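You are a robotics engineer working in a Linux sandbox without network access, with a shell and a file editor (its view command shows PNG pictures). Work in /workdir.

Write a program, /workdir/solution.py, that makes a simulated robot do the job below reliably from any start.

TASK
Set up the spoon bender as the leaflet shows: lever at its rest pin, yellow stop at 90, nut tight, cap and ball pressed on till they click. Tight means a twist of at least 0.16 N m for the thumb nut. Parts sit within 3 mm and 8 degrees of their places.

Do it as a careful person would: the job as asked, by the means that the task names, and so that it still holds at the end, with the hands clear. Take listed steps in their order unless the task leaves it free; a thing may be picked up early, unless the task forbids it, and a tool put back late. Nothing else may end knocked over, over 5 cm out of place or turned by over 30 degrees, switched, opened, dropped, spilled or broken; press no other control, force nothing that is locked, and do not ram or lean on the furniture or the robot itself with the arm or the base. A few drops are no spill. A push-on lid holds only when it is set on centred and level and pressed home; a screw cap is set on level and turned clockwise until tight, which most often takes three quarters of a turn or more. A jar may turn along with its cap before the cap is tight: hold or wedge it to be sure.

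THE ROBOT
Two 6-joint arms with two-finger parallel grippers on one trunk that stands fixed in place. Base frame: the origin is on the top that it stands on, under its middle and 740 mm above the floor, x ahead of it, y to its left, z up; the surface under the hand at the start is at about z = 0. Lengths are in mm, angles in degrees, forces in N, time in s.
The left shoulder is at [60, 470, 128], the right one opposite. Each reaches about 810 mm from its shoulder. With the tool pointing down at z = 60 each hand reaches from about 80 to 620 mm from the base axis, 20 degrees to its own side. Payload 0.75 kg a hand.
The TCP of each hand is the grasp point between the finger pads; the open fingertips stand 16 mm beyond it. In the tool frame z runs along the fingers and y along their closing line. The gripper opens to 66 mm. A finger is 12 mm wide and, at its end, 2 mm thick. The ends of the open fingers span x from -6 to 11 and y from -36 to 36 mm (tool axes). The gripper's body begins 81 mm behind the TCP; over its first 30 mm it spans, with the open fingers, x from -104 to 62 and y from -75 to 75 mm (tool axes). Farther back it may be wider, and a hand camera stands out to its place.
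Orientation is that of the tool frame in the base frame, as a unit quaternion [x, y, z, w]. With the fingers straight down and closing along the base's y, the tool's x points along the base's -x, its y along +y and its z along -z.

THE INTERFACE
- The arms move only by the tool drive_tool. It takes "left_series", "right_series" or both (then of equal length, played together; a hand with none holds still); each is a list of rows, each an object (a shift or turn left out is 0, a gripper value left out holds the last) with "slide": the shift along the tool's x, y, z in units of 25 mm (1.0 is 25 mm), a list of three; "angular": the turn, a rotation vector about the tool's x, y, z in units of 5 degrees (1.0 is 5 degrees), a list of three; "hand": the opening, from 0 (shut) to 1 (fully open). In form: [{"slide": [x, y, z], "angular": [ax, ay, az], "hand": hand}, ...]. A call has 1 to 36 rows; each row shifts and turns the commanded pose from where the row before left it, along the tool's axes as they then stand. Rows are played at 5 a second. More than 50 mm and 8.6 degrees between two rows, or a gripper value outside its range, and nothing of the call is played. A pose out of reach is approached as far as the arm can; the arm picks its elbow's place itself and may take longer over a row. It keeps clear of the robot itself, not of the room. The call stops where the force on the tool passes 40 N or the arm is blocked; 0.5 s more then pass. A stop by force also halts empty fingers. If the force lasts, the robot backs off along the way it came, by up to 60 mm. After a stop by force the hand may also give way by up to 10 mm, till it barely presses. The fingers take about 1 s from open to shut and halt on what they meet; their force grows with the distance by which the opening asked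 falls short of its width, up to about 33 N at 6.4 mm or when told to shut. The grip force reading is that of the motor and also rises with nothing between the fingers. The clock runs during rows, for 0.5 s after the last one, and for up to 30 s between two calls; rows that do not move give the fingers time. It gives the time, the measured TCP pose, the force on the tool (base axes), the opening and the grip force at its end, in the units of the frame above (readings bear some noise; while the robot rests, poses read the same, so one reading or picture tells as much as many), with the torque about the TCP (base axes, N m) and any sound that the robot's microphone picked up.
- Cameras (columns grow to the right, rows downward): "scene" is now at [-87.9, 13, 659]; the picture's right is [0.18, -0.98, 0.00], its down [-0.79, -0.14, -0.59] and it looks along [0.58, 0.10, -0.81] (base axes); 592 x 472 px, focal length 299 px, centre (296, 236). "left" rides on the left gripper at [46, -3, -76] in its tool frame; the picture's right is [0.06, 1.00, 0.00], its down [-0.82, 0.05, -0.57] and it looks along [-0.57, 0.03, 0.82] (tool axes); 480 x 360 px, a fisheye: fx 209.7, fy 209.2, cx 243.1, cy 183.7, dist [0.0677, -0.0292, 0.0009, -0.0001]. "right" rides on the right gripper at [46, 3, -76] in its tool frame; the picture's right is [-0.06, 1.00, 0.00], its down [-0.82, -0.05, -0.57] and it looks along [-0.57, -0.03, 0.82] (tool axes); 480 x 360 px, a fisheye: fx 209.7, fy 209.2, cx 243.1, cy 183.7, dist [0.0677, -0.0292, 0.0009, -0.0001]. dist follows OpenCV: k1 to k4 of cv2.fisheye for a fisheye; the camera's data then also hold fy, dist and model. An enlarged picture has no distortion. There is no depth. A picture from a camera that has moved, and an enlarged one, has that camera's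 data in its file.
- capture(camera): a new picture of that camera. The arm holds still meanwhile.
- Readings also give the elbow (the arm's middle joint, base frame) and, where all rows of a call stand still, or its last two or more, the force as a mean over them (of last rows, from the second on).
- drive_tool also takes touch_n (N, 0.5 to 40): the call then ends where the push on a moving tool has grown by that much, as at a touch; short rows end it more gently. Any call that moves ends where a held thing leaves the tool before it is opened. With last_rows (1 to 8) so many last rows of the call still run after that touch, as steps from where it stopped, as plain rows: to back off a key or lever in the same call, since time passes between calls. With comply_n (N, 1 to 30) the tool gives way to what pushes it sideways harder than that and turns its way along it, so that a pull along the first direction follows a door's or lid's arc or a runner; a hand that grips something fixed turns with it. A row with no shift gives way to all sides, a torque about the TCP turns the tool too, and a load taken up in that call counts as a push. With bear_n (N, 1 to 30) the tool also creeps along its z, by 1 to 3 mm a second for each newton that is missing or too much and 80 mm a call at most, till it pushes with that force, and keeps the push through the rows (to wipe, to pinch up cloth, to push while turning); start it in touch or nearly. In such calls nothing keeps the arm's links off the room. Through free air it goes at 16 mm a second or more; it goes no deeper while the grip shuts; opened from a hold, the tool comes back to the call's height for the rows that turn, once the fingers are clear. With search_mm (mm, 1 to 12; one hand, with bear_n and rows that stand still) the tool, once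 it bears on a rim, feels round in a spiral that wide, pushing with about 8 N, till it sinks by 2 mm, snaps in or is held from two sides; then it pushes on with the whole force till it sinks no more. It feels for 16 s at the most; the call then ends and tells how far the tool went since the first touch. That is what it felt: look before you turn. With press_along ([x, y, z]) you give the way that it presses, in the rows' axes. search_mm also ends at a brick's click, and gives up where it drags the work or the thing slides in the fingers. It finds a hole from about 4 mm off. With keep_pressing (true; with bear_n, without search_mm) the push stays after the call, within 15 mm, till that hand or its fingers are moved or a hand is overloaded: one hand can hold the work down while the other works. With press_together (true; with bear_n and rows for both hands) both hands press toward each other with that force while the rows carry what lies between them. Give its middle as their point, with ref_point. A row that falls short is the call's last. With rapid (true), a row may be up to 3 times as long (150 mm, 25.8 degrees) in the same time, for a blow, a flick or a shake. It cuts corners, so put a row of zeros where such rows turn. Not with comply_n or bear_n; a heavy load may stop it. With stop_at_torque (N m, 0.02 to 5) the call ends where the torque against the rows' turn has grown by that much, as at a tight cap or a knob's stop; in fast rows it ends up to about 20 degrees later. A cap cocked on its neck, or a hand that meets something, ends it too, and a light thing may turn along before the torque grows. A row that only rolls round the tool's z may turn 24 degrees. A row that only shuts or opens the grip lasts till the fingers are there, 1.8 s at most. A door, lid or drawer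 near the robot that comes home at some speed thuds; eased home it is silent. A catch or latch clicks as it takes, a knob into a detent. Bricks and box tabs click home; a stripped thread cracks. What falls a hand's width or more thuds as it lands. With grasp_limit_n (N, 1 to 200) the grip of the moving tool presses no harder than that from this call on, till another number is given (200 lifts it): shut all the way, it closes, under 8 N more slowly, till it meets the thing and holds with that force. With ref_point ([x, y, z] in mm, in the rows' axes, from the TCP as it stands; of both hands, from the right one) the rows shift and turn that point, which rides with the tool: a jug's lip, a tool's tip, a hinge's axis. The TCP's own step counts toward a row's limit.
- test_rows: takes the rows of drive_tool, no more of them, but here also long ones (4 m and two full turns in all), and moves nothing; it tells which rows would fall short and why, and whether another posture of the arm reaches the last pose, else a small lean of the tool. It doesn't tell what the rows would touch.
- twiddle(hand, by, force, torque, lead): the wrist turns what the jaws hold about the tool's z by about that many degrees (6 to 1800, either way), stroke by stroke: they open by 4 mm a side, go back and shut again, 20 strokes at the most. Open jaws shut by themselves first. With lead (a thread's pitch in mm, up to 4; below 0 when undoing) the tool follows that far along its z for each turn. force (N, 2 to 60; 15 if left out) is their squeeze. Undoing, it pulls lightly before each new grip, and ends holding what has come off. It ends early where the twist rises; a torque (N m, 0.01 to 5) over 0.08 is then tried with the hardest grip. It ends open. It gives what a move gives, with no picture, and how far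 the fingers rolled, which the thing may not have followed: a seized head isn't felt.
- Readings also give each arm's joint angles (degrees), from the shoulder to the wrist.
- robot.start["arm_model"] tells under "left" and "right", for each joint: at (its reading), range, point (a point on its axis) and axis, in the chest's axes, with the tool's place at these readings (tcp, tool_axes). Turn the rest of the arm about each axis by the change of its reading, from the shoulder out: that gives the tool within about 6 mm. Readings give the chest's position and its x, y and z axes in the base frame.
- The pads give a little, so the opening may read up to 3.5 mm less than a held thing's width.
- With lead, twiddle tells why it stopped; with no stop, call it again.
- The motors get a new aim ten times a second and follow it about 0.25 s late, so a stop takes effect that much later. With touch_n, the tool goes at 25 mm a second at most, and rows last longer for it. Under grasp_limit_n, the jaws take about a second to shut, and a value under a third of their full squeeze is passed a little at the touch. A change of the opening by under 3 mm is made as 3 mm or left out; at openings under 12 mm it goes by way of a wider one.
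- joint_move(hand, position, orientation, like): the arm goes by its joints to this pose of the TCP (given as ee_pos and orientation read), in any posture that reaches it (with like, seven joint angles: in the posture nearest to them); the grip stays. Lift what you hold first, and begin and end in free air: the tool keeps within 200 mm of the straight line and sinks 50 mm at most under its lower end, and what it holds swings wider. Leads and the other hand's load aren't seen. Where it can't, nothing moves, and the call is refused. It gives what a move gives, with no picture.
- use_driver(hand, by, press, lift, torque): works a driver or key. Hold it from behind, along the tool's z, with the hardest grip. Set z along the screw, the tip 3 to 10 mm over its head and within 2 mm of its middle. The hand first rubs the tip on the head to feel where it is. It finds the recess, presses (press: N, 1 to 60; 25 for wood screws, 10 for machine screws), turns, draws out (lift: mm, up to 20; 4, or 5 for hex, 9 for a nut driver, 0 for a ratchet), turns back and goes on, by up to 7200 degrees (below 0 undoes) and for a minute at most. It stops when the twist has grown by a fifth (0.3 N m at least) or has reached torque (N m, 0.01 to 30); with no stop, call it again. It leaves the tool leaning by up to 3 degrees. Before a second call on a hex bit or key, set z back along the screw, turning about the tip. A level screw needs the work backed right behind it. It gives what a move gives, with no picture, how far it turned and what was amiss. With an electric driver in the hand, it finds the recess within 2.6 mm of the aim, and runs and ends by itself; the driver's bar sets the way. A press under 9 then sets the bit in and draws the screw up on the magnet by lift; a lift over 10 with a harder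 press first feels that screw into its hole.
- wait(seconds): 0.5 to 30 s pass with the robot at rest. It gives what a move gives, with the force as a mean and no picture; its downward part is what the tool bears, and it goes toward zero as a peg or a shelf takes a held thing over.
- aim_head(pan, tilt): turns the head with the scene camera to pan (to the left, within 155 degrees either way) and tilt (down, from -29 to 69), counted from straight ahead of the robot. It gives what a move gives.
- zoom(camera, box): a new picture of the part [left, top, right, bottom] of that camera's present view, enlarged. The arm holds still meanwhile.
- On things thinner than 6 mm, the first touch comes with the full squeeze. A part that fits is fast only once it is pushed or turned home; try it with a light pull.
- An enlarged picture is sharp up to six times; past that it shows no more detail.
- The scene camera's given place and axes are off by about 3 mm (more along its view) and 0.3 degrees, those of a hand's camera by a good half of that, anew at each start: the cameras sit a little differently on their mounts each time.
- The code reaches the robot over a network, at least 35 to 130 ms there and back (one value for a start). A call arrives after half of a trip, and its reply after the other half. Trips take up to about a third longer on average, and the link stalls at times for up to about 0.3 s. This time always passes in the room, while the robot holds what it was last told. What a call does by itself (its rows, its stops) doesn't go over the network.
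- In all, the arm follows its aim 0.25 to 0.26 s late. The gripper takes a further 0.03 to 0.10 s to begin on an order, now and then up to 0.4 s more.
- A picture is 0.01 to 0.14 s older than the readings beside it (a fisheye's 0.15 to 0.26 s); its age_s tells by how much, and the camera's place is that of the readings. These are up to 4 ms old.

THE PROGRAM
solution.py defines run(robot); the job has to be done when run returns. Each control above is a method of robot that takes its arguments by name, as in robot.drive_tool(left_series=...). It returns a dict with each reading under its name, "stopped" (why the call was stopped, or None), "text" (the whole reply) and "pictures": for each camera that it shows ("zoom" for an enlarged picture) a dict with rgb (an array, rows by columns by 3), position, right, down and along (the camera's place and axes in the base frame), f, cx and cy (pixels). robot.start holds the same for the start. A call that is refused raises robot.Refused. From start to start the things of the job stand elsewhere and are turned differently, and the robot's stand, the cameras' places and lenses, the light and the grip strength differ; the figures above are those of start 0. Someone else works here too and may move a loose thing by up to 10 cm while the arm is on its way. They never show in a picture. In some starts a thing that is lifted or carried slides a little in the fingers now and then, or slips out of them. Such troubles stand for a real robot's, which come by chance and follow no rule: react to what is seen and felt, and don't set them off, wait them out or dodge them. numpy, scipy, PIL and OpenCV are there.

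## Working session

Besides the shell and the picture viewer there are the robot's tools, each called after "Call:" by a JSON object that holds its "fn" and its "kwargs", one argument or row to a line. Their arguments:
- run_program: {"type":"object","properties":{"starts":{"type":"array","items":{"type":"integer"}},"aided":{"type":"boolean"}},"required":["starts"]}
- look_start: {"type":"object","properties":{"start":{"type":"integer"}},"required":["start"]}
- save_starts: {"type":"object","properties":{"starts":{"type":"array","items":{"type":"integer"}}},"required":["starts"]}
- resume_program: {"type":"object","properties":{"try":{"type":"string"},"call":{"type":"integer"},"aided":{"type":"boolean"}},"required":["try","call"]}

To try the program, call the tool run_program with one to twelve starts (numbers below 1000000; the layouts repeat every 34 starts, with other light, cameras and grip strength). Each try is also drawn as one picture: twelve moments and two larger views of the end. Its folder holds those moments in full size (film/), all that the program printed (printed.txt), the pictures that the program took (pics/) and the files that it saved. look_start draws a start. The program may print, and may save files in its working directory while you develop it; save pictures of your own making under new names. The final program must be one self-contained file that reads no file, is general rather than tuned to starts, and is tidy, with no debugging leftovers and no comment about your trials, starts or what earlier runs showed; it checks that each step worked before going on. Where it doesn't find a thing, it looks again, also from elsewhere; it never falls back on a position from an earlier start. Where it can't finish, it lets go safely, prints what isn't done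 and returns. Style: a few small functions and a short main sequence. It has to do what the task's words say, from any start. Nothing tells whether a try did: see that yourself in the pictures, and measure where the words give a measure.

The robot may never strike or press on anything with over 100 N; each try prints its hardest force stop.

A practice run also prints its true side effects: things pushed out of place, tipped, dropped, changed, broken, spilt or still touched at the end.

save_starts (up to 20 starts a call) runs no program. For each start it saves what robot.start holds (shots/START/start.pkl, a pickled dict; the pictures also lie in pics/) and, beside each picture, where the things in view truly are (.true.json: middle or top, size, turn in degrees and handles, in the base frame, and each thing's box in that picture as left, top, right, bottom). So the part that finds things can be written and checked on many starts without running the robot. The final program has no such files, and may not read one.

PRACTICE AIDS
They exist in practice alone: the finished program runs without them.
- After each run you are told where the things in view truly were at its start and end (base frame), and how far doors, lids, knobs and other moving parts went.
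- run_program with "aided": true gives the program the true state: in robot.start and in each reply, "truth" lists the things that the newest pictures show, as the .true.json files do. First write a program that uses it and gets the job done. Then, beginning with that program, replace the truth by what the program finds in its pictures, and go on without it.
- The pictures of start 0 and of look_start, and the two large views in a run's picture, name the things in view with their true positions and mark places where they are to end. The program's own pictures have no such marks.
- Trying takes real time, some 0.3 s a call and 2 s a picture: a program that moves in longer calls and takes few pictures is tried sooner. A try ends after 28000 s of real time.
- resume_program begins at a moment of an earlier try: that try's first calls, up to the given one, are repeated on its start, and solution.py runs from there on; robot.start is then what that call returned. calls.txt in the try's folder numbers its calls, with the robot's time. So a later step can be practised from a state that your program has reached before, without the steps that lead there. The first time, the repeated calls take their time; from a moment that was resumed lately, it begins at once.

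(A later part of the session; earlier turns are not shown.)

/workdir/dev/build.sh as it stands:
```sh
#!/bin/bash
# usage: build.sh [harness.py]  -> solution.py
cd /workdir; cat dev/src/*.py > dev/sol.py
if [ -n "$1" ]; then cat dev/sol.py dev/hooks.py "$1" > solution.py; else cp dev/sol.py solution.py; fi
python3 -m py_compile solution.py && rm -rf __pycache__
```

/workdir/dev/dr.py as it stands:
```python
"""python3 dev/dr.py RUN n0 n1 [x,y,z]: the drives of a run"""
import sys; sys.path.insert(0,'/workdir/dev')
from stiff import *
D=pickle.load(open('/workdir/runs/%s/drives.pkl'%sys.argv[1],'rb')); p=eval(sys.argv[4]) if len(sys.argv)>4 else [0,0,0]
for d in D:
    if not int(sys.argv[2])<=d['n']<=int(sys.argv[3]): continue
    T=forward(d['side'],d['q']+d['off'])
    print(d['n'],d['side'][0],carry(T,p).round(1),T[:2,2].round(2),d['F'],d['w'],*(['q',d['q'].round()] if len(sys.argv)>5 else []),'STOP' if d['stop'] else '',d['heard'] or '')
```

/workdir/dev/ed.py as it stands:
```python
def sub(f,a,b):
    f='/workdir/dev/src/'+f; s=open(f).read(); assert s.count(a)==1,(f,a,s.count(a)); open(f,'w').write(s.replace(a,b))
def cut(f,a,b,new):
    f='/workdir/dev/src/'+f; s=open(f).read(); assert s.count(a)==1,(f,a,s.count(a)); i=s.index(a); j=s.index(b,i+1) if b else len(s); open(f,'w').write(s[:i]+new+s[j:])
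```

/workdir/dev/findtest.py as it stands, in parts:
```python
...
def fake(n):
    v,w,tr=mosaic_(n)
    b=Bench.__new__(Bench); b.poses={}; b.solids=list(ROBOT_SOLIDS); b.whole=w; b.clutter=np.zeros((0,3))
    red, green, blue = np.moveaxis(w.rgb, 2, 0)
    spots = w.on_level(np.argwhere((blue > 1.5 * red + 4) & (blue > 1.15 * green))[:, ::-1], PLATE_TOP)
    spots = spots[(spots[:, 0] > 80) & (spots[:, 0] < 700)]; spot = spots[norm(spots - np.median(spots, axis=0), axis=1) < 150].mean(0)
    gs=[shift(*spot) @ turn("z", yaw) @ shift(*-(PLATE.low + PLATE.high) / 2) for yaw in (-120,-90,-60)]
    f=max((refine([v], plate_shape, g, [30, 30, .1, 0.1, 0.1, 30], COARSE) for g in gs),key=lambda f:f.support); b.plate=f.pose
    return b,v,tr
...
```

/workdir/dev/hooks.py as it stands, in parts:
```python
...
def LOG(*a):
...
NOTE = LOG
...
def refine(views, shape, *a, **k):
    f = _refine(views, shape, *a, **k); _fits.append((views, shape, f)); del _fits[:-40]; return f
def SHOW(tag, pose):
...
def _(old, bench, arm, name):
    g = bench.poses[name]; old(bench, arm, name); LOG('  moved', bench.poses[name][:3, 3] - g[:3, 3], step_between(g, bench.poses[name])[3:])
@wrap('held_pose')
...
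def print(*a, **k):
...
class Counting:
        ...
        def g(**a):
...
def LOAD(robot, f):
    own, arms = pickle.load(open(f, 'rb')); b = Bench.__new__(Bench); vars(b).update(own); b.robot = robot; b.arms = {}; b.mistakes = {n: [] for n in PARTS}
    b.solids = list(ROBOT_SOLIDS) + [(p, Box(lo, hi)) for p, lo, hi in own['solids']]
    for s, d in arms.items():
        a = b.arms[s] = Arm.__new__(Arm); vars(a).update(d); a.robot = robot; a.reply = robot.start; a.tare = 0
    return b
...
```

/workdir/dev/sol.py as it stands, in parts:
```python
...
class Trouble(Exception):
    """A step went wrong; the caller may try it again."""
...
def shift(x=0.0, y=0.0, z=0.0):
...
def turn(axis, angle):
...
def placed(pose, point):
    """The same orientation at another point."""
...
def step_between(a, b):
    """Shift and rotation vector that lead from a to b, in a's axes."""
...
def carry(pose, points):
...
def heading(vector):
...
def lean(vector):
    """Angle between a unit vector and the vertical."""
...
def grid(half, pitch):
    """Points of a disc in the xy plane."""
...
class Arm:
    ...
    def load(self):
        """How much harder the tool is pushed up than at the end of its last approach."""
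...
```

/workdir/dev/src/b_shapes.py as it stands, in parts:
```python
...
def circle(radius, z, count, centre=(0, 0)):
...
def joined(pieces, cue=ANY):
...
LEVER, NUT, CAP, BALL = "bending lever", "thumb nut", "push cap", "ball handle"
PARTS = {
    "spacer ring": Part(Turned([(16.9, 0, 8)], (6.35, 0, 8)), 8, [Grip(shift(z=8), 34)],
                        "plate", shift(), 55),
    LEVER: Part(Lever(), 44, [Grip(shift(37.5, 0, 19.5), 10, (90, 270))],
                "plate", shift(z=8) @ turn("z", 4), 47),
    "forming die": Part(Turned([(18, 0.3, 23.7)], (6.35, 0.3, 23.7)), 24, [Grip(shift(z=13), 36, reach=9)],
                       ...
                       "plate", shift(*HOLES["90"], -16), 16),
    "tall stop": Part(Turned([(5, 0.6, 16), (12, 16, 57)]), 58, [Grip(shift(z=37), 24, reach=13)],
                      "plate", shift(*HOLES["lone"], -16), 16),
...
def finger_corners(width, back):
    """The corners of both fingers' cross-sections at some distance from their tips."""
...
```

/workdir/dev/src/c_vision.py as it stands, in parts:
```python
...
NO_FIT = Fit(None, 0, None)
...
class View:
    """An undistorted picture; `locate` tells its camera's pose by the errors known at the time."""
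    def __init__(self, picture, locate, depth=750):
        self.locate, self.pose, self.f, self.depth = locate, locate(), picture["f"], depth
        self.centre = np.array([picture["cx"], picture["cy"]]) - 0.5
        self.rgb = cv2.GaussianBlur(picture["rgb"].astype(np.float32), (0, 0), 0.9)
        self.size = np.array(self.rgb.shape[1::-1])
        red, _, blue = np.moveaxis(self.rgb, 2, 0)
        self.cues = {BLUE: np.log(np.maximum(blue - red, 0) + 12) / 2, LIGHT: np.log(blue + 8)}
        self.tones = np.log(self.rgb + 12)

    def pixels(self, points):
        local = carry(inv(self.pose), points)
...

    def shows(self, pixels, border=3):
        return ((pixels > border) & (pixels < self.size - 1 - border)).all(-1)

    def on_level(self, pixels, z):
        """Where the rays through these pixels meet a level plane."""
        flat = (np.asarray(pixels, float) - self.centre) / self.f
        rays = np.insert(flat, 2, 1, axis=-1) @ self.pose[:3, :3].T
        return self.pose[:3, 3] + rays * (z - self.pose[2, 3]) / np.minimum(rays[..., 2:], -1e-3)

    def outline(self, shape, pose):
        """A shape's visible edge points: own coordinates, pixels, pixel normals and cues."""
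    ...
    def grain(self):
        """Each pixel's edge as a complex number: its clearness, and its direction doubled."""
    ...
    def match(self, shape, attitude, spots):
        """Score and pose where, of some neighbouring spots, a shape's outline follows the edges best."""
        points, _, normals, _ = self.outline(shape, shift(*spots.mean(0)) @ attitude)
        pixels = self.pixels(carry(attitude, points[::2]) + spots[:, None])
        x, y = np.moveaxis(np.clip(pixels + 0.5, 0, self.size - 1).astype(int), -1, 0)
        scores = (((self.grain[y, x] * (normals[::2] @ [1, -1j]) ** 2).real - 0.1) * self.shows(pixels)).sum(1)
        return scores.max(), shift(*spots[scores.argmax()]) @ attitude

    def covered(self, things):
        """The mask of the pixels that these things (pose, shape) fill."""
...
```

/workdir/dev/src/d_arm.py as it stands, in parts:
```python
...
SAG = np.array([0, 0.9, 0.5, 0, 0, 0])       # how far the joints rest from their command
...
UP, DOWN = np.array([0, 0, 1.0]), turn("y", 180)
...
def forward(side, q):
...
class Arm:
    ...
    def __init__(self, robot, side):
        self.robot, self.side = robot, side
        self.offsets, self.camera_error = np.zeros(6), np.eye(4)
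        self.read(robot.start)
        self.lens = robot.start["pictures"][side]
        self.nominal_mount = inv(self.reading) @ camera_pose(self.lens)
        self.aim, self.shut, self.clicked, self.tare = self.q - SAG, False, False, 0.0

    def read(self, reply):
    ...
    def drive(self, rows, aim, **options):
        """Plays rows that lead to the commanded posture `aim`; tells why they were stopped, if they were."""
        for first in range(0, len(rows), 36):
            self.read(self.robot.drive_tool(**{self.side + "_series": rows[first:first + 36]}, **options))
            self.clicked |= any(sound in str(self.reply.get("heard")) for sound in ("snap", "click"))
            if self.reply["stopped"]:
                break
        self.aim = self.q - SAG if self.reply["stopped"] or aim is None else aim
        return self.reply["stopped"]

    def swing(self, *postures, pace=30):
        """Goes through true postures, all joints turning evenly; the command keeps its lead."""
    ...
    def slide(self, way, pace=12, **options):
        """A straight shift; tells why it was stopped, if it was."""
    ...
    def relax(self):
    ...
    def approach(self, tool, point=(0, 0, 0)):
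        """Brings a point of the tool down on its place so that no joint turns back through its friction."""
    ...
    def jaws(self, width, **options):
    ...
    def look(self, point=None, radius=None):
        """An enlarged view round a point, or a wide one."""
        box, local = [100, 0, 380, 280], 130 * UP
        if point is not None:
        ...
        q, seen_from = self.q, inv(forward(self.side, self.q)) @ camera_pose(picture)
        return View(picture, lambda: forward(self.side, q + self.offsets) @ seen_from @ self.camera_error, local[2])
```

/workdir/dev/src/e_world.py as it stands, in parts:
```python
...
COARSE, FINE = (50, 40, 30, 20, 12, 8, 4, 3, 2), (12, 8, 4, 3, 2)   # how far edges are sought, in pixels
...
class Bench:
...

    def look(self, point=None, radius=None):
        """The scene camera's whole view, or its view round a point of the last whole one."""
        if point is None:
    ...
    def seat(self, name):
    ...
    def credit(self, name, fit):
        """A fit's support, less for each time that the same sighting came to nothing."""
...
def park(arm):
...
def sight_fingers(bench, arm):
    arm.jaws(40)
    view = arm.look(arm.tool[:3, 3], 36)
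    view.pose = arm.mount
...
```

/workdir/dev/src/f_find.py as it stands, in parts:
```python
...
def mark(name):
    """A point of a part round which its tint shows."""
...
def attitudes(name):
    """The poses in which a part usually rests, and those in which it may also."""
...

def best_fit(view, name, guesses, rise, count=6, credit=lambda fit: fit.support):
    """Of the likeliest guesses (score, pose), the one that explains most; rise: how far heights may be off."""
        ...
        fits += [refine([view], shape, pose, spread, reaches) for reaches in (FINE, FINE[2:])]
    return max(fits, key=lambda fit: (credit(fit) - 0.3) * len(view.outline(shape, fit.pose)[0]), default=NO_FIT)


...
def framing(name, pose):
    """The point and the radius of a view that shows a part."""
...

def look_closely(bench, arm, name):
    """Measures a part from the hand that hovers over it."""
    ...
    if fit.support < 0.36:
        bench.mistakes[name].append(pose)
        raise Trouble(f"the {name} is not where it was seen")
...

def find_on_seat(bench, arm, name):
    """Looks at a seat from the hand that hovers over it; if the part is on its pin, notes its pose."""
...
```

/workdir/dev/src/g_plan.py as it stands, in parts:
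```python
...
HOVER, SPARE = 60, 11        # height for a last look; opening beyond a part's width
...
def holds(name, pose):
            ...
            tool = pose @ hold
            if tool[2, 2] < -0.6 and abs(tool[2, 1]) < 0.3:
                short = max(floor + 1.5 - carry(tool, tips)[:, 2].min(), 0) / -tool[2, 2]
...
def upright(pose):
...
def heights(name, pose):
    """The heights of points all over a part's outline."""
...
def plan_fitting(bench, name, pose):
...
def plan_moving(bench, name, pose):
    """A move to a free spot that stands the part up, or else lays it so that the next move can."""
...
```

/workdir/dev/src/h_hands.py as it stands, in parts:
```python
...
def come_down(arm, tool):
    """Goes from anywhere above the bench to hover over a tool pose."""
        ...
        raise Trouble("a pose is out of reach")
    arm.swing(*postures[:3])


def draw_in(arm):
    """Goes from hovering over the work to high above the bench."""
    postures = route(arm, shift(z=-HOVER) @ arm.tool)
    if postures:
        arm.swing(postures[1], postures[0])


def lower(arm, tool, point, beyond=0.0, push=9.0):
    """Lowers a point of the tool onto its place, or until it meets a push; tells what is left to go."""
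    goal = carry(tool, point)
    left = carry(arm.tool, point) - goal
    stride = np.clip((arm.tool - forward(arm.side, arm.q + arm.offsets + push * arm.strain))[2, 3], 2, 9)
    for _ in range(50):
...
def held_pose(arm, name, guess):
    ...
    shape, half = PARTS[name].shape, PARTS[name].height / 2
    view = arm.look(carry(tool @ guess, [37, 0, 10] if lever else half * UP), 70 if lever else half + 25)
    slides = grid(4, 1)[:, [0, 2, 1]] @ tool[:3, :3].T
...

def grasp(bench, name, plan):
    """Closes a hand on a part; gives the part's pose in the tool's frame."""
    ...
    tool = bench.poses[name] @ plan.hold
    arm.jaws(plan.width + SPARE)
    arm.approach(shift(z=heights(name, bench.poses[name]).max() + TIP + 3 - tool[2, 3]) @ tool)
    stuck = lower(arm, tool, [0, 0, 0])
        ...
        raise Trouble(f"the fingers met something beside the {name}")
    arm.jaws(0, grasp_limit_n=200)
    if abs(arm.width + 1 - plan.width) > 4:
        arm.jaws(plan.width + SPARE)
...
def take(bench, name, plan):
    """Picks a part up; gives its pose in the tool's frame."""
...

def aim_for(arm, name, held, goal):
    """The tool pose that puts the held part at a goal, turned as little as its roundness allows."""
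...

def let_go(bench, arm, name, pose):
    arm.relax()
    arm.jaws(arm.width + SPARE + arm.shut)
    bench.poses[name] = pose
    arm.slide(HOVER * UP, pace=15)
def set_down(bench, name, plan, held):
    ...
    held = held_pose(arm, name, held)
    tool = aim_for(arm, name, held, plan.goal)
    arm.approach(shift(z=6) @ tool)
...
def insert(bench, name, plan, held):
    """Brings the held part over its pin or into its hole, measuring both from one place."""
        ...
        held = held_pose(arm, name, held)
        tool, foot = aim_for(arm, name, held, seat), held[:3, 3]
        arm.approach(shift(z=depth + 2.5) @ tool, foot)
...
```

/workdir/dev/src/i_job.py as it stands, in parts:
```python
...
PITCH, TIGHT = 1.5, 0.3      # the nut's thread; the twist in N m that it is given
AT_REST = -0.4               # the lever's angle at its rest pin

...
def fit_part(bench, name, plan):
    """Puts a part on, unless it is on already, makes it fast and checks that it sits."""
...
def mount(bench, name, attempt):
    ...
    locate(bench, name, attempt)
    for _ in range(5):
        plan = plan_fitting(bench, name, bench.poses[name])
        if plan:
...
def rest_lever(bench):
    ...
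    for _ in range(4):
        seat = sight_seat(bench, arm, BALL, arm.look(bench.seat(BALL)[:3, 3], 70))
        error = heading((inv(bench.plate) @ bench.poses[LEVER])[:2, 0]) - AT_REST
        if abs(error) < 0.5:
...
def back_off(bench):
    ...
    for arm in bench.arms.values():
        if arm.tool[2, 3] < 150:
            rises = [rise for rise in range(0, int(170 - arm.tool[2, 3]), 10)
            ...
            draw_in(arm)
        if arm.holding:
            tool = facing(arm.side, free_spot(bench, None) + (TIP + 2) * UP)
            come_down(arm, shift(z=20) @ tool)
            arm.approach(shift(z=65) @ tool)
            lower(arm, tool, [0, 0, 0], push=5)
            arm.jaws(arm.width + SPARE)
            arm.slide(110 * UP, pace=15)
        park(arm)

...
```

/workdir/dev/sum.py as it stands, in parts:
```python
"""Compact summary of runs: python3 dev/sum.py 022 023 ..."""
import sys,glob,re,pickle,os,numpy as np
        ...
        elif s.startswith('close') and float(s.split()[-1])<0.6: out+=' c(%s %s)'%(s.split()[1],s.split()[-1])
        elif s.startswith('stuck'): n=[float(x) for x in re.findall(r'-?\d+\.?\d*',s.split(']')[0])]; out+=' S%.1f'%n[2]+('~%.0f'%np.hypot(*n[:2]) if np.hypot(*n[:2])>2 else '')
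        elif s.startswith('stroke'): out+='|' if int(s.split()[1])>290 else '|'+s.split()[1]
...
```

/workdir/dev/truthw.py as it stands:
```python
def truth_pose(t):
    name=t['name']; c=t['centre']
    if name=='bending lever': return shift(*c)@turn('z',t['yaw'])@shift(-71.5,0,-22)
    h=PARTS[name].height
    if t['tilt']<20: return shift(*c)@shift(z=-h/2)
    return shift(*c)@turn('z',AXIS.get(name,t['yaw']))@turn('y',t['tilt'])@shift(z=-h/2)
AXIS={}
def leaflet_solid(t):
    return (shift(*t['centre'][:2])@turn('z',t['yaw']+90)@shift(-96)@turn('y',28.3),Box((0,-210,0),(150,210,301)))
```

```bash
cd /workdir; export OMP_NUM_THREADS=1 OPENBLAS_NUM_THREADS=1; python3 - <<'E'
import sys; sys.path.insert(0,'dev')
from ed import *
# fingers masked
sub('c_vision.py','''        self.tones = np.log(self.rgb + 12)
''','''        self.tones = np.log(self.rgb + 12)
        self.clear = np.pad(np.ones(self.size[::-1] - 8, bool), 4)
''')
cut('c_vision.py','    def shows(','    def on_level','''    def cells(self, pixels):
        x, y = np.moveaxis(np.clip(pixels + 0.5, 0, self.size - 1).astype(int), -1, 0)
        return y, x

    def shows(self, pixels):
        return self.clear[self.cells(pixels)]

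''')
cut('c_vision.py','        pixels = self.pixels(carry(attitude, points[::2])','        return scores.max()','''        cells = self.cells(self.pixels(carry(attitude, points[::2]) + spots[:, None]))
        scores = (((self.grain[cells] * (normals[::2] @ [1, -1j]) ** 2).real - 0.1) * self.clear[cells]).sum(1)
''')
sub('d_arm.py','''    def look(self, point=None, radius=None):
        """An enlarged view round a point, or a wide one."""''','''    def look(self, point=None, radius=None, fingers=False):
        """An enlarged view round a point, or a wide one; the fingers are blanked unless they are wanted."""''')
sub('d_arm.py','''        return View(picture, lambda: forward(self.side, q + self.offsets) @ seen_from @ self.camera_error, local[2])
''','''        view = View(picture, lambda: forward(self.side, q + self.offsets) @ seen_from @ self.camera_error, local[2])
        if not fingers:
            corners = np.hstack([finger_corners(self.width, back) + [[1, 0, 1]] for back in (0, 26, 66)])
            pair = [(self.tool, lambda eye, p=points: joined([(p, p)])) for points in corners.reshape(2, -1, 3)]
            view.clear &= cv2.dilate(view.covered(pair), np.ones((7, 7))) == 0
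        return view
''')
sub('e_world.py','view = arm.look(arm.tool[:3, 3], 36)','view = arm.look(arm.tool[:3, 3], 36, fingers=True)')
sub('h_hands.py','70 if lever else half + 25)','70 if lever else half + 25, fingers=True)')
# drop raises
sub('d_arm.py','''        return self.reply["stopped"]

    def swing''','''        if "left the tool" in str(self.reply["stopped"]) and not self.holding:
            raise Trouble("the part slipped out of the fingers")
        return self.reply["stopped"]

    def swing''')
# way up
sub('d_arm.py','''self.aim, self.shut, self.clicked, self.tare = self.q - SAG, False, False, 0.0''','''self.aim, self.shut, self.clicked, self.tare, self.way_up = self.q - SAG, False, False, 0.0, None''')
cut('h_hands.py','    arm.swing(*postures[:3])','def lower','''    arm.swing(*postures[:3])
    arm.way_up = postures[2::-1]


def draw_in(arm):
    """Goes back up the way that the arm last came down."""
    postures, arm.way_up = arm.way_up, None
    if postures:
        rise = forward(arm.side, postures[0])[2, 3] - arm.tool[2, 3]
        if rise > 15:
            arm.slide(rise * UP, pace=15)
        arm.swing(*postures[1:])


''')
cut('i_job.py','        if arm.tool[2, 3] < 150:','        if arm.holding:','        draw_in(arm)\n')
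sub('i_job.py','''            arm.slide(110 * UP, pace=15)
''','''            draw_in(arm)
''')
sub('i_job.py','''            come_down(arm, shift(z=20) @ tool)
            arm.approach(shift(z=65) @ tool)''','''            come_down(arm, shift(z=35) @ tool)
            arm.approach(shift(z=60) @ tool)''')
sub('h_hands.py','''    arm.jaws(0, grasp_limit_n=200)
    if abs''','''    arm.relax()
    arm.jaws(0, grasp_limit_n=200)
    if abs''')
sub('g_plan.py','abs(tool[2, 1]) < 0.3:','abs(tool[2, 1]) < 0.55:')
# lever
cut('f_find.py','def look_closely','def find_on_seat','''def aligned(name, pose, like):
    """A part's pose, spun about its axis, if it is round, to be as near to another pose as it can."""
    spin = inv(pose) @ like
    return pose if name == LEVER else pose @ turn("z", heading([spin[0, 0] + spin[1, 1], spin[1, 0] - spin[0, 1]]))


def look_closely(bench, arm, name):
    """Measures a part from the hand that hovers over it; tells whether it lies as it was thought to."""
    pose, shape = bench.poses.pop(name), PARTS[name].shape
    view = arm.look(*framing(name, pose))
    spots = grid(24, 0.9) + [*carry(pose, mark(name))[:2], heights(name, pose).min()]
    alike = [turn("z", yaw) @ shift(*-spots.mean(0)) @ pose
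             for yaw in ((0,) if upright(pose) and name != LEVER else range(-9, 10, 3))]
    fits = [best_fit(view, name, [view.match(shape, attitude, spots) for attitude in poses], 3)
            for poses in (alike, sum(attitudes(name), []))]
    fit = max(fits, key=lambda fit: merit(view, name, fit.pose, fit.support))
    if fit.support < 0.4:
        bench.mistakes[name].append(pose)
        raise Trouble(f"the {name} is not where it was seen")
    bench.poses[name] = aligned(name, fit.pose, pose)
    return abs(step_between(pose, bench.poses[name])).max() < 15


def sight_lever(bench, views, plate):
    """Measures how the lever is turned on its post, by the sides of its bar; tells whether they are seen."""
    post = shift(*PARTS[LEVER].seat[:3, 3])
    for angles, enough in ((lever_angle(bench) + np.arange(-2, 2.2, 0.7), 0.4), (np.arange(-2, 50, 0.7), 0.55)):
        poses = sorted((plate @ post @ turn("z", angle) for angle in angles), key=lambda pose: -sum(
            view.match(bar_sides, placed(pose, 0), pose[None, :3, 3])[0] for view in views))
        fit = max((refine(views, bar_sides, pose, [0.3, 0.3, 0.3, 0.1, 0.1, 1], FINE[1:]) for pose in poses[:3]),
                  key=lambda fit: fit.support)
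        NOTE("  lever %.2f" % heading((inv(plate) @ fit.pose)[:2, 0]), SHOW("lever", fit.pose))
        if fit.support > enough:
            bench.poses[LEVER] = bench.plate @ inv(plate) @ fit.pose
            return True
    return False


def lever_angle(bench):
    return heading((inv(bench.plate) @ bench.poses[LEVER])[:2, 0])


def sight_seat(bench, arm, name, near, strict=False):
    """A part's seat as the hand that hovers over it sees it; near: its enlarged view; strict: the lever must show."""
    views = [arm.look(), near]
    plate = refine(views, plate_shape, bench.plate, [1, 1, 1, 0.3, 0.3, 0.3], FINE).pose
    if PARTS[name].on == LEVER and not sight_lever(bench, views, plate) and strict:
        raise Trouble("the lever is not seen on its post")
    return plate @ inv(bench.plate) @ bench.seat(name)


''')
sub('f_find.py','''    return max(fits, key=lambda fit: (credit(fit) - 0.3) * len(view.outline(shape, fit.pose)[0]), default=NO_FIT)
''','''    return max(fits, key=lambda fit: merit(view, name, fit.pose, credit(fit)), default=NO_FIT)
''')
sub('f_find.py','def best_fit(','''def merit(view, name, pose, support):
    """How much of a view a part in this pose explains."""
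    return (support - 0.3) * view.shows(view.outline(PARTS[name].shape, pose)[1]).sum()


def best_fit(''')
cut('h_hands.py','def aim_for','def let_go','')
sub('h_hands.py','tool = aim_for(arm, name, held, plan.goal)','tool = aligned(name, plan.goal, arm.tool @ held) @ inv(held)')
sub('h_hands.py','tool, foot = aim_for(arm, name, held, seat), held[:3, 3]','tool, foot = aligned(name, seat, arm.tool @ held) @ inv(held), held[:3, 3]')
cut('h_hands.py','def grasp(','    arm.jaws(plan.width + SPARE)\n    arm.approach','''def hover(bench, name, plan):
    """Brings an open hand over a part; tells whether the part lies as the plan supposes."""
    park(bench.arms["right" if plan.arm.side == "left" else "left"])
    plan.arm.jaws(66)
    come_down(plan.arm, bench.poses[name] @ plan.hold)
    return look_closely(bench, plan.arm, name)


def grasp(bench, name, plan):
    """Closes the hovering hand on a part; gives the part's pose in the tool's frame."""
    arm, tool = plan.arm, bench.poses[name] @ plan.hold
''')
cut('i_job.py','    for _ in range(5):\n        plan = plan_fitting','    bench.mistakes[name].append','''    for _ in range(8):
        direct = plan_fitting(bench, name, bench.poses[name])
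        plan = direct or plan_moving(bench, name, bench.poses[name])
        if plan is None:
            break
        if not hover(bench, name, plan):
            draw_in(plan.arm)
        elif direct:
            fit_part(bench, name, plan)
            bench.loose.remove(name)
            return
        else:
            set_down(bench, name, plan, take(bench, name, plan))
''')
sub('i_job.py','''arm.look(bench.seat(BALL)[:3, 3], 70))
        error = heading((inv(bench.plate) @ bench.poses[LEVER])[:2, 0]) - AT_REST''','''arm.look(bench.seat(BALL)[:3, 3], 70), strict=True)
        error = lever_angle(bench) - AT_REST''')
sub('i_job.py','AT_REST = -0.4 ','AT_REST = -0.3 ')
s=open('dev/hooks.py').read()
s=s.replace("g = bench.poses[name]; old(bench, arm, name); LOG('  moved', bench.poses[name][:3, 3] - g[:3, 3], step_between(g, bench.poses[name])[3:])","g = bench.poses[name]; r = old(bench, arm, name); LOG('  moved', bench.poses[name][:3, 3] - g[:3, 3], step_between(g, bench.poses[name])[3:], '' if r else 'REPLAN'); return r")
s=s.replace("a.tare = 0","a.tare = 0; a.way_up = None").replace("del _fits[:-40]","del _fits[:-80]")
open('dev/hooks.py','w').write(s)
s=open('dev/sum.py').read()
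s=s.replace("        elif s.startswith('stuck')","        elif 'REPLAN' in s: out+=' REPLAN'+s[5:-7].replace('  ',' ')\n        elif s.startswith('stuck')")
open('dev/sum.py','w').write(s)
E
dev/build.sh dev/none.py; cat > /tmp/s.py <<'E'
import sys,collections; sys.path.insert(0,'/workdir/dev')
from plantest import *
b=LOAD('runs/026_start12/state_481.pkl'); t=time.time(); p=plan_moving(b,BALL,b.poses[BALL]); print(p and (p.width,lean(-p.hold[:3,2]),lean(p.goal[:3,2]),(b.poses[BALL]@p.hold)[:3,:3].round(2)),time.time()-t)
E
python3 /tmp/s.py
```

```text
(33, np.float64(80.00000000000001), np.float64(80.5), array([[-0.86,  0.45,  0.24],
       [ 0.51,  0.77,  0.39],
       [-0.01,  0.46, -0.89]])) 21.33344864845276
```

```bash
cd /workdir; export OMP_NUM_THREADS=1 OPENBLAS_NUM_THREADS=1; cat > dev/closetest.py <<'E'
"""python3 dev/closetest.py RUNGLOB: look_closely on saved close views"""
import sys,re; sys.path.insert(0,'/workdir/dev')
from plantest import *
np.set_printoptions(suppress=True,precision=1,linewidth=200)
class B: pass
for r in sorted(glob.glob('/workdir/runs/'+sys.argv[1])):
    L=open(r+'/log.txt').read().split('\n'); out=[];ts=[]
    for i,l in enumerate(L):
        if l.startswith('=='): name=re.match(r'== (.*) \d+ t',l).group(1)
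        if l.strip().startswith('close') and (L[i+1].strip().startswith('moved') or 'not where' in L[i+1]):
            k=int(l.split()[1][1:]); d=pickle.load(open('%s/v%03d.pkl'%(r,k),'rb'))
            v=View(d['picture'],lambda:d['pose'],norm(d['pose'][:3,3]-d['fit'][:3,3]))
            b=B(); b.poses={name:d['fit']}; b.mistakes={name:[]}; a=B(); a.look=lambda *x:v
            t=time.time()
            try:
                ok=look_closely(b,a,name); s=step_between(d['fit'],b.poses[name])
                if abs(s[:3]).max()>1.2 or abs(s[3:]).max()>4 or float(l.split()[-1])<.55: out.append('v%d %s %s %s'%(k,name,l.split()[-1],s))
            except Trouble: out.append('v%d %s %s none'%(k,name,l.split()[-1]))
            ts.append(time.time()-t)
    print(r[-10:],len(ts),'max t %.1f'%max(ts)); print('\n'.join(out))
E
python3 dev/closetest.py '026_start[156]*' > /tmp/a.txt & python3 dev/closetest.py '023*' > /tmp/b.txt; python3 dev/closetest.py '026_start8' >> /tmp/b.txt; wait; cat /tmp/a.txt /tmp/b.txt
```

```text
26_start10 16 max t 3.2
v76 ball handle 0.78 [-0.7  0.4 -1.4 -0.  -0.  -0. ]
v90 angle stop 0.13 none
v105 tall stop 0.64 [  -0.8   -0.9   59.   117.  -136.7    0. ]
26_start12 16 max t 3.2
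v91 ball handle 0.39 [ 13.5 -30.7  38.3 -98.6 -21.    0. ]
v108 ball handle 0.39 [ 11.   18.   58.7 124.3 -67.9  -0. ]
026_start5 18 max t 3.3
v75 push cap 0.90 [  -0.1   -0.    13.4 -169.8   59.8    0. ]
v91 push cap 0.83 [ -0.1  -0.   13.4 -30.5 177.4   0. ]
v109 push cap 0.92 [   0.     0.2   13.5  -82.3 -160.1   -0. ]
v125 push cap 0.81 [  -0.    -0.6   14.7 -146.8  104.2    0. ]
v143 push cap 0.75 [   0.1   -0.9   15.2 -176.4   35.7    0. ]
v149 push cap 0.81 [ -0.4   0.5  14.7  24.5 178.3  -0. ]
v157 push cap 0.43 [  -4.5    2.    14.7 -148.6  101.6    0. ]
v166 push cap 0.70 [  1.    0.5  16.9 137.6 116.   -0. ]
v169 push cap 0.84 [   0.5    0.2   14.5   51.8 -172.3   -0. ]
v187 push cap 0.36 [  -4.1    1.4   16.  -176.4  -35.6    0. ]
026_start6 12 max t 3.2
v66 ball handle 0.49 [ 0.1  0.  -0.1  0.1 -0.1 -0. ]
023_start0 14 max t 3.3
v65 ball handle 0.60 [  0.6 -10.9   1.8 -18.9  -0.8  -0. ]
023_start2 8 max t 3.4
v67 push cap 0.33 [ -1.5 -18.7   9.5 -88.3  -0.1  -0. ]
v114 push cap 0.30 none
023_start3 16 max t 3.1
v99 tall stop 0.40 [  -1.1   -2.2   62.7  -90.3 -155.7   -0. ]
v104 tall stop 0.52 [-0.  -0.  -0.1 -0.   0.   0. ]
023_start4 13 max t 3.2

026_start8 15 max t 3.4
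v104 tall stop 0.53 [ 0.1 -0.1 -2.3  0.  -0.  -0. ]
```

```bash
cd /workdir; export OMP_NUM_THREADS=1 OPENBLAS_NUM_THREADS=1; cat > dev/closeshow.py <<'E'
"""python3 dev/closeshow.py RUN:K:name ..."""
import sys,re; sys.path.insert(0,'/workdir/dev')
from plantest import *
from PIL import Image
np.set_printoptions(suppress=True,precision=1,linewidth=200)
class B: pass
_bf=best_fit; rec=[]
def best_fit(view,name,*a):
    f=_bf(view,name,*a); rec.append(f); return f
rows=[]
for arg in sys.argv[1:]:
    r,k,name=arg.split(':'); d=pickle.load(open('/workdir/runs/%s/v%03d.pkl'%(r,int(k)),'rb'))
    v=View(d['picture'],lambda:d['pose'],norm(d['pose'][:3,3]-d['fit'][:3,3]))
    b=B(); b.poses={name:d['fit']}; b.mistakes={name:[]}; a=B(); a.look=lambda *x:v; del rec[:]
    try: look_closely(b,a,name)
    except Trouble: pass
    col=[]
    for f in rec:
        im=np.clip(d['picture']['rgb'],0,255).astype(np.uint8).copy()
        for p in v.outline(PARTS[name].shape,f.pose)[1]: cv2.circle(im,tuple(int(c) for c in np.round(p*16)),16,(255,0,255),-1,cv2.LINE_AA,4)
        c=v.pixels(carry(d['fit'],[0,0,PARTS[name].height/2]))
        col.append(cv2.resize(cv2.getRectSubPix(im,(260,260),tuple(map(float,c))),(340,340)))
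        print(arg,'%.2f'%f.support,'%.0f'%merit(v,name,f.pose,f.support),f.pose[:3,3],lean(f.pose[:3,2]).round())
    rows.append(np.vstack(col))
Image.fromarray(np.hstack(rows)).save('/workdir/view/m.png')
E
python3 dev/closeshow.py "026_start10:105:tall stop" "023_start3:99:tall stop" "026_start8:104:tall stop" "026_start6:66:ball handle"
```

```text
Traceback (most recent call last):
  File "/workdir/dev/closeshow.py", line 24, in <module>
    rows.append(np.vstack(col))
                ~~~~~~~~~^^^^^
ValueError: need at least one array to concatenate
```

View /workdir/view/m.png

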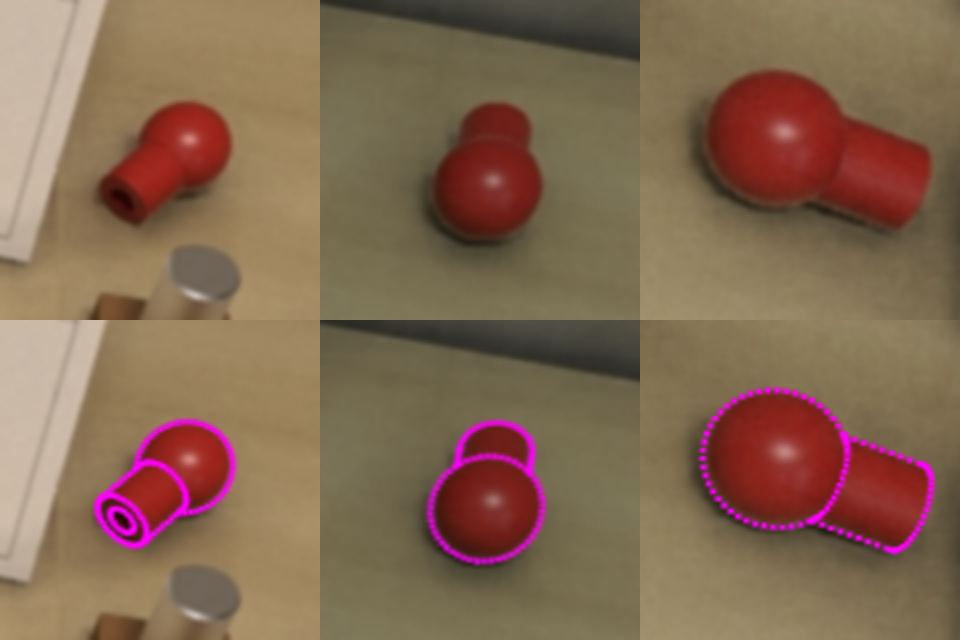

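```bash
cd /workdir; export OMP_NUM_THREADS=1 OPENBLAS_NUM_THREADS=1; sed -i 's/^rows=\[\]/import plantest; plantest.best_fit=best_fit\nrows=[]/' dev/closeshow.py; python3 dev/closeshow.py "026_start10:105:tall stop" "023_start3:99:tall stop" "026_start8:104:tall stop" "026_start6:66:ball handle"
```

```text
026_start10:105:tall stop 0.64 31 [542.2 -73.9  -0.8] 0.0
026_start10:105:tall stop 0.56 36 [541.4 -74.9  58.3] 180.0
023_start3:99:tall stop 0.44 14 [ 564.6 -154.    -4.5] 0.0
023_start3:99:tall stop 0.45 21 [ 563.6 -156.    59.9] 180.0
026_start8:104:tall stop 0.62 30 [508.7 -77.   -5.7] 0.0
026_start8:104:tall stop 0.61 29 [508.7 -77.   -5.7] 0.0
026_start6:66:ball handle 0.46 13 [430.6  43.2  11.6] 80.0
026_start6:66:ball handle 0.44 11 [431.   43.1  11.4] 80.0
```

View /workdir/view/m.png

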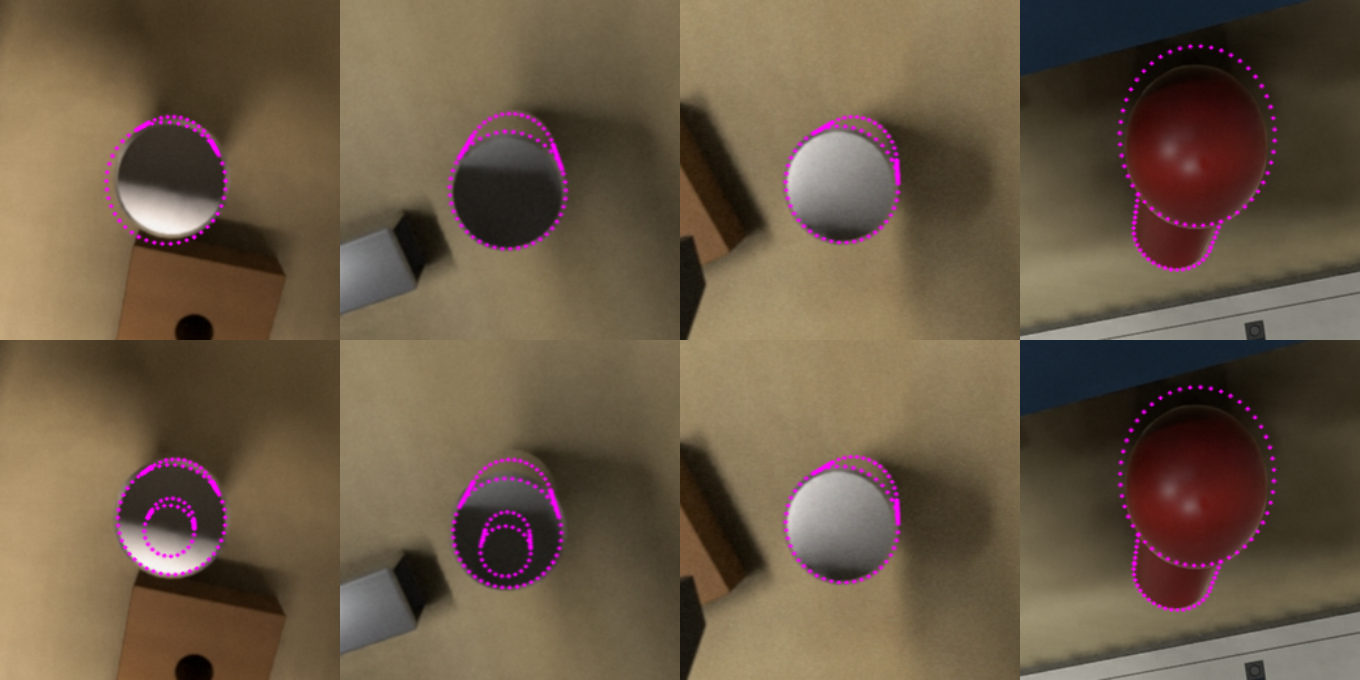

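```bash
cd /workdir; export OMP_NUM_THREADS=1 OPENBLAS_NUM_THREADS=1; grep "^cal" runs/026_start*/log.txt | cut -c1-330; sed -n '/ball handle 0/,/entry/p' runs/026_start6/log.txt | cut -c1-200; python3 - <<'E'
import sys,pickle; sys.path.insert(0,'/workdir/dev')
from plantest import *
np.set_printoptions(suppress=True,precision=2,linewidth=200)
d=pickle.load(open('runs/026_start6/v066.pkl','rb')); v=View(d['picture'],lambda:d['pose'],170)
print(d['pose'],d['picture']['f'],d['picture']['cx'],d['picture']['rgb'].shape)
c=carry(d['fit'],[0,0,30]); ray=(c-d['pose'][:3,3]); print(norm(ray)); ray/=norm(ray)
for s in (0,8,16,24):
    g=shift(*ray*s)@d['fit']; g=v.match(PARTS[BALL].shape,placed(g,0),grid(8,.5)+g[:3,3])[1]
    f=refine([v],PARTS[BALL].shape,g,[5,5,5,5,5,.01],FINE[1:]); print(s,f.support,f.pose[:3,3],f.pose[:3,2])
E
```

```text
runs/026_start10/log.txt:cal [ 0.44 -0.28 -0.11 -2.04 -2.49 -0.05 -0.03 -0.84  2.84  0.09  0.04 -0.05] [-0.09  0.23  0.67 -0.57 -3.24 -5.21  1.1   1.92  2.6   0.22 -0.03 -0.06] [ 3.29 -2.03  4.61 -0.01 -0.15 -0.51  0.29  4.33  0.7 ] [332.6  177.72] -89.3819901792394
runs/026_start12/log.txt:cal [-0.14 -0.22 -0.05 -0.67 -0.27 -2.33  0.08  0.49 -3.79 -0.03 -0.15  0.01] [ 1.53  1.11 -0.68 -5.47  0.33 -2.58  0.05  1.41 -0.25  0.37 -0.06 -0.16] [ 1.74 -0.96 -4.39  0.22 -0.08 -0.33  0.62  0.97  0.41] [324.08 126.76] -89.81885692216134
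runs/026_start5/log.txt:cal [-0.22 -0.26  0.02 -0.66  0.86 -1.5  -1.26  1.2  -1.17  0.15 -0.04  0.06] [ 0.94  0.9  -1.17 -2.26  1.88 -1.48 -1.53  0.24 -0.29  0.33  0.09 -0.01] [ 1.17  0.82 -2.72 -0.    0.11 -0.18  3.29 -1.49  0.11] [269.4  126.94] -89.97012869075905
runs/026_start6/log.txt:cal [-0.06  0.23 -0.09  0.95 -0.52 -1.3  -0.62  1.95 -1.16  0.19  0.03 -0.08] [ 0.84  0.62  0.04 -1.16 -3.24  0.93 -0.87  0.42 -2.5   0.49 -0.02  0.12] [ 2.09 -0.36 -0.82 -0.08 -0.02 -0.69  2.63 -0.58  0.69] [277.34 131.35] -89.3191579316692
runs/026_start8/log.txt:cal [-0.6  -0.29 -0.35 -0.05 -1.19 -2.13 -0.07  0.36 -0.91 -0.01  0.01  0.  ] [ 0.05  0.57 -0.8  -0.46  0.37 -1.15 -0.41 -0.3   2.29  0.23 -0.08 -0.09] [ 2.04 -1.93 -5.37  0.44 -0.02 -0.48  1.34  3.82  0.49] [276.66 127.67] -89.63457223451726
== ball handle 0 t 626.7
 take right w 33 slant 47 tilt 36 to [165. -50.   0.] 0
  close v66 sup 0.49
  moved [-7.6   3.78  0.96] [-0.57 -0.23  0.  ]
  held v67 sup 0.53 [-18.38  -8.6   38.3 ] [ 4.52 -1.4  -1.88 -2.32 -3.01 -0.01] w 29.9
  held v68 sup 0.80 [-21.94  -9.91  43.18] [ 0.58 -0.1  -6.16  4.03  1.19  0.  ] w 29.9
 take left w 33 slant 0 tilt 0 to [279.13 -13.64  47.96] 0
  close v69 sup 0.85
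  moved [-3.65 -0.94 -0.19] [-0.   -0.02  0.  ]
  held v70 sup 0.89 [ 2.48 -0.17 38.82] [-0.03  0.66  2.79  1.09 -0.21  0.  ] w 30.2
  lever 0.02 v72 sup 0.86
  held v73 sup 0.89 [ 3.99 -0.33 39.24] [-1.52 -0.17 -0.38  0.03  0.33 -0.  ] w 30.2
  entry [ 0.01  0.46 20.83] [ 0.16  0.59 -0.07]
[[  0.18   0.34   0.92 318.16]
 [  0.98  -0.13  -0.14  61.45]
 [  0.08   0.93  -0.36 117.75]
 [  0.     0.     0.     1.  ]] 397.1 257.4 (480, 480, 3)
131.79765430509363
0 0.4024390243902439 [428.09  43.85  14.04] [-0.92  0.36  0.15]
8 0.7682926829268293 [438.72  40.95   4.19] [-0.91  0.37  0.17]
16 0.8536585365853658 [439.33  40.75   3.56] [-0.91  0.38  0.19]
24 0.6585365853658537 [447.13  39.39  -2.55] [-0.91  0.38  0.15]
```

```bash
cd /workdir; export OMP_NUM_THREADS=1 OPENBLAS_NUM_THREADS=1; python3 - <<'E'
import sys; sys.path.insert(0,'dev')
from ed import *
sub('b_shapes.py','(12, 16, 57)])','(12, 16, 57), (11, 18, 58)])')
cut('f_find.py','    alike = [turn','    fit = max(fits, key=lambda fit: merit','''    yaws = [0] if upright(pose) and name != LEVER else range(-9, 10, 3)
    alike = [shift(z=rise) @ turn("z", yaw) @ shift(*-spots.mean(0)) @ pose for yaw in yaws for rise in (-7, 0, 7)]
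    fits = [best_fit(view, name, [view.match(shape, attitude, spots) for attitude in poses], 3)
            for poses in (alike, sum(attitudes(name), []))]
''')
E
dev/build.sh dev/none.py;  python3 dev/closeshow.py "026_start10:105:tall stop" "023_start3:99:tall stop" "026_start8:104:tall stop" "026_start6:66:ball handle" "023_start3:104:tall stop"; grep -h "close v" -A1 runs/02[36]*/log.txt | head -0; for r in runs/02[36]_*; do sed -n '/== tall stop/,$p' $r/log.txt | grep "close\|held" | awk -v r=${r:5} '{printf "%s:%s:%s ", $1,$2,$4} END {print r}'; done
```

```text
026_start10:105:tall stop 0.72 55 [543.  -74.9  -3.7] 0.0
026_start10:105:tall stop 0.70 53 [543.  -74.9  -3.7] 0.0
023_start3:99:tall stop 0.57 37 [ 564.6 -153.9   -2.9] 0.0
023_start3:99:tall stop 0.56 36 [ 564.6 -153.9   -2.8] 0.0
026_start8:104:tall stop 0.63 45 [508.6 -76.9  -2.6] 0.0
026_start8:104:tall stop 0.62 44 [508.6 -76.9  -3.2] 0.0
026_start6:66:ball handle 0.90 49 [439.2  40.6   3.7] 79.0
026_start6:66:ball handle 0.44 11 [431.   43.1  11.4] 80.0
023_start3:104:tall stop 0.49 27 [ 561.2 -153.4   59.4] 180.0
023_start3:104:tall stop 0.62 44 [ 563.  -154.4   -3. ] 0.0
close:v100:0.91 close:v101:0.12 close:v105:0.79 held:v106:0.63 held:v107:0.74 close:v108:0.92 held:v109:0.85 held:v112:0.82 close:v113:0.89 023_start0
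023_start2
close:v99:0.40 close:v100:0.07 close:v104:0.52 held?:v105:0.15 close:v108:0.58 held:v109:0.79 held:v110:0.80 close:v111:0.80 held:v112:0.88 held:v115:0.82 close:v116:0.92 023_start3
close:v99:0.76 held:v100:1.00 held:v101:0.99 close:v102:0.71 held:v103:0.90 held:v106:0.84 close:v107:0.87 023_start4
close:v105:0.64 held:v106:0.84 held:v107:0.67 close:v108:0.74 held:v109:0.85 held:v112:0.76 close:v113:0.93 026_start10
close:v149:0.88 held:v150:0.79 held:v151:0.70 close:v152:0.81 held:v153:0.68 held:v156:0.65 close:v157:0.90 026_start12
026_start5
close:v91:0.87 held:v92:0.81 held:v93:0.81 close:v94:0.70 held:v95:0.82 held:v98:0.84 close:v99:0.96 026_start6
close:v104:0.53 held:v105:0.77 held:v106:0.82 close:v107:0.74 held:v108:0.72 held:v111:0.82 close:v112:0.91 026_start8
```

View /workdir/view/m.png

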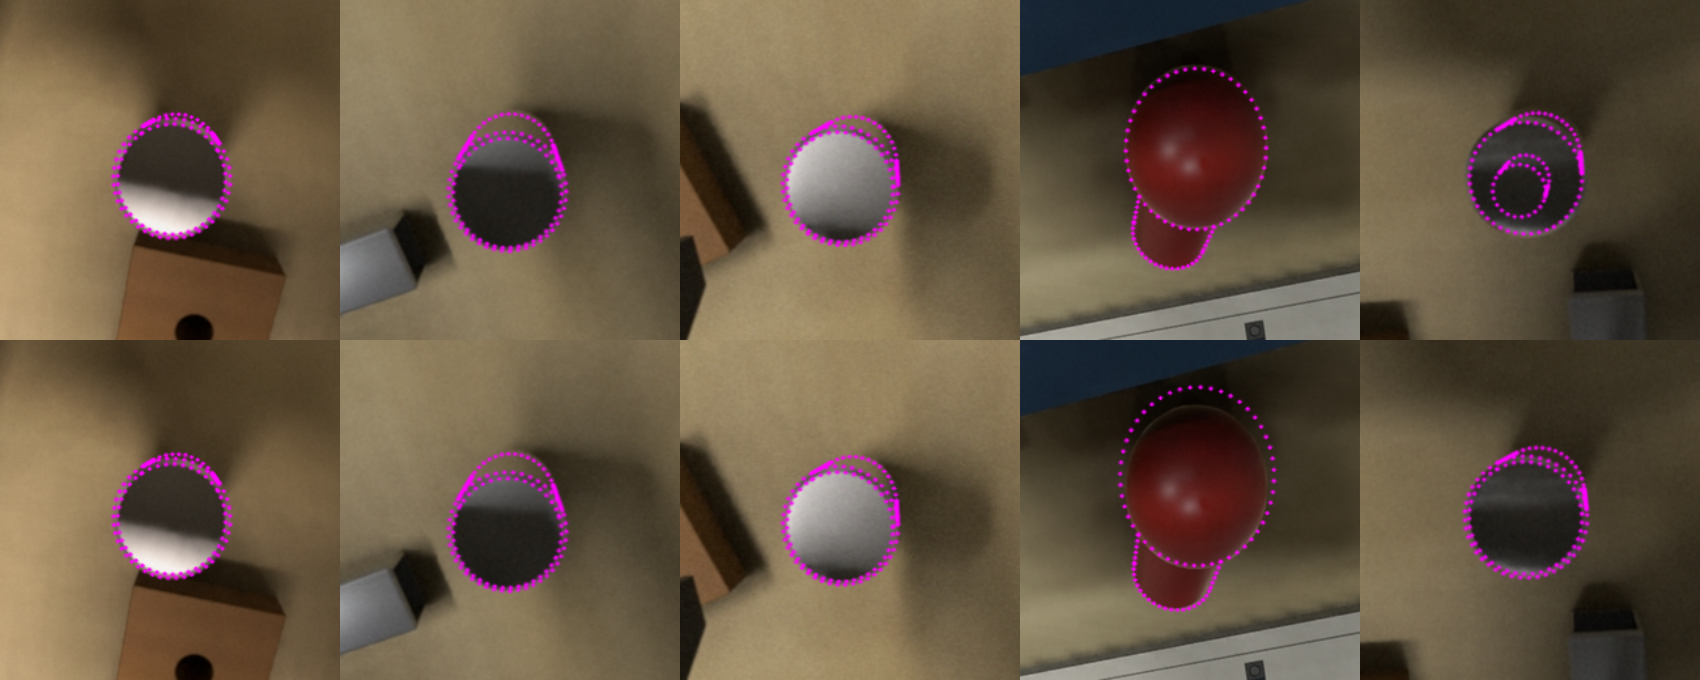

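```bash
cd /workdir; export OMP_NUM_THREADS=1 OPENBLAS_NUM_THREADS=1; sed -i 's/b.poses={}; b.solids/b.poses={}; b.loose=list(PARTS); b.solids/' dev/findtest.py; (python3 dev/findtest.py 0 1 2 3 4 5 6 7 8 9 10 11 > /tmp/find.txt 2>&1 &) ; sleep 1; echo ok
```

```text
ok
```

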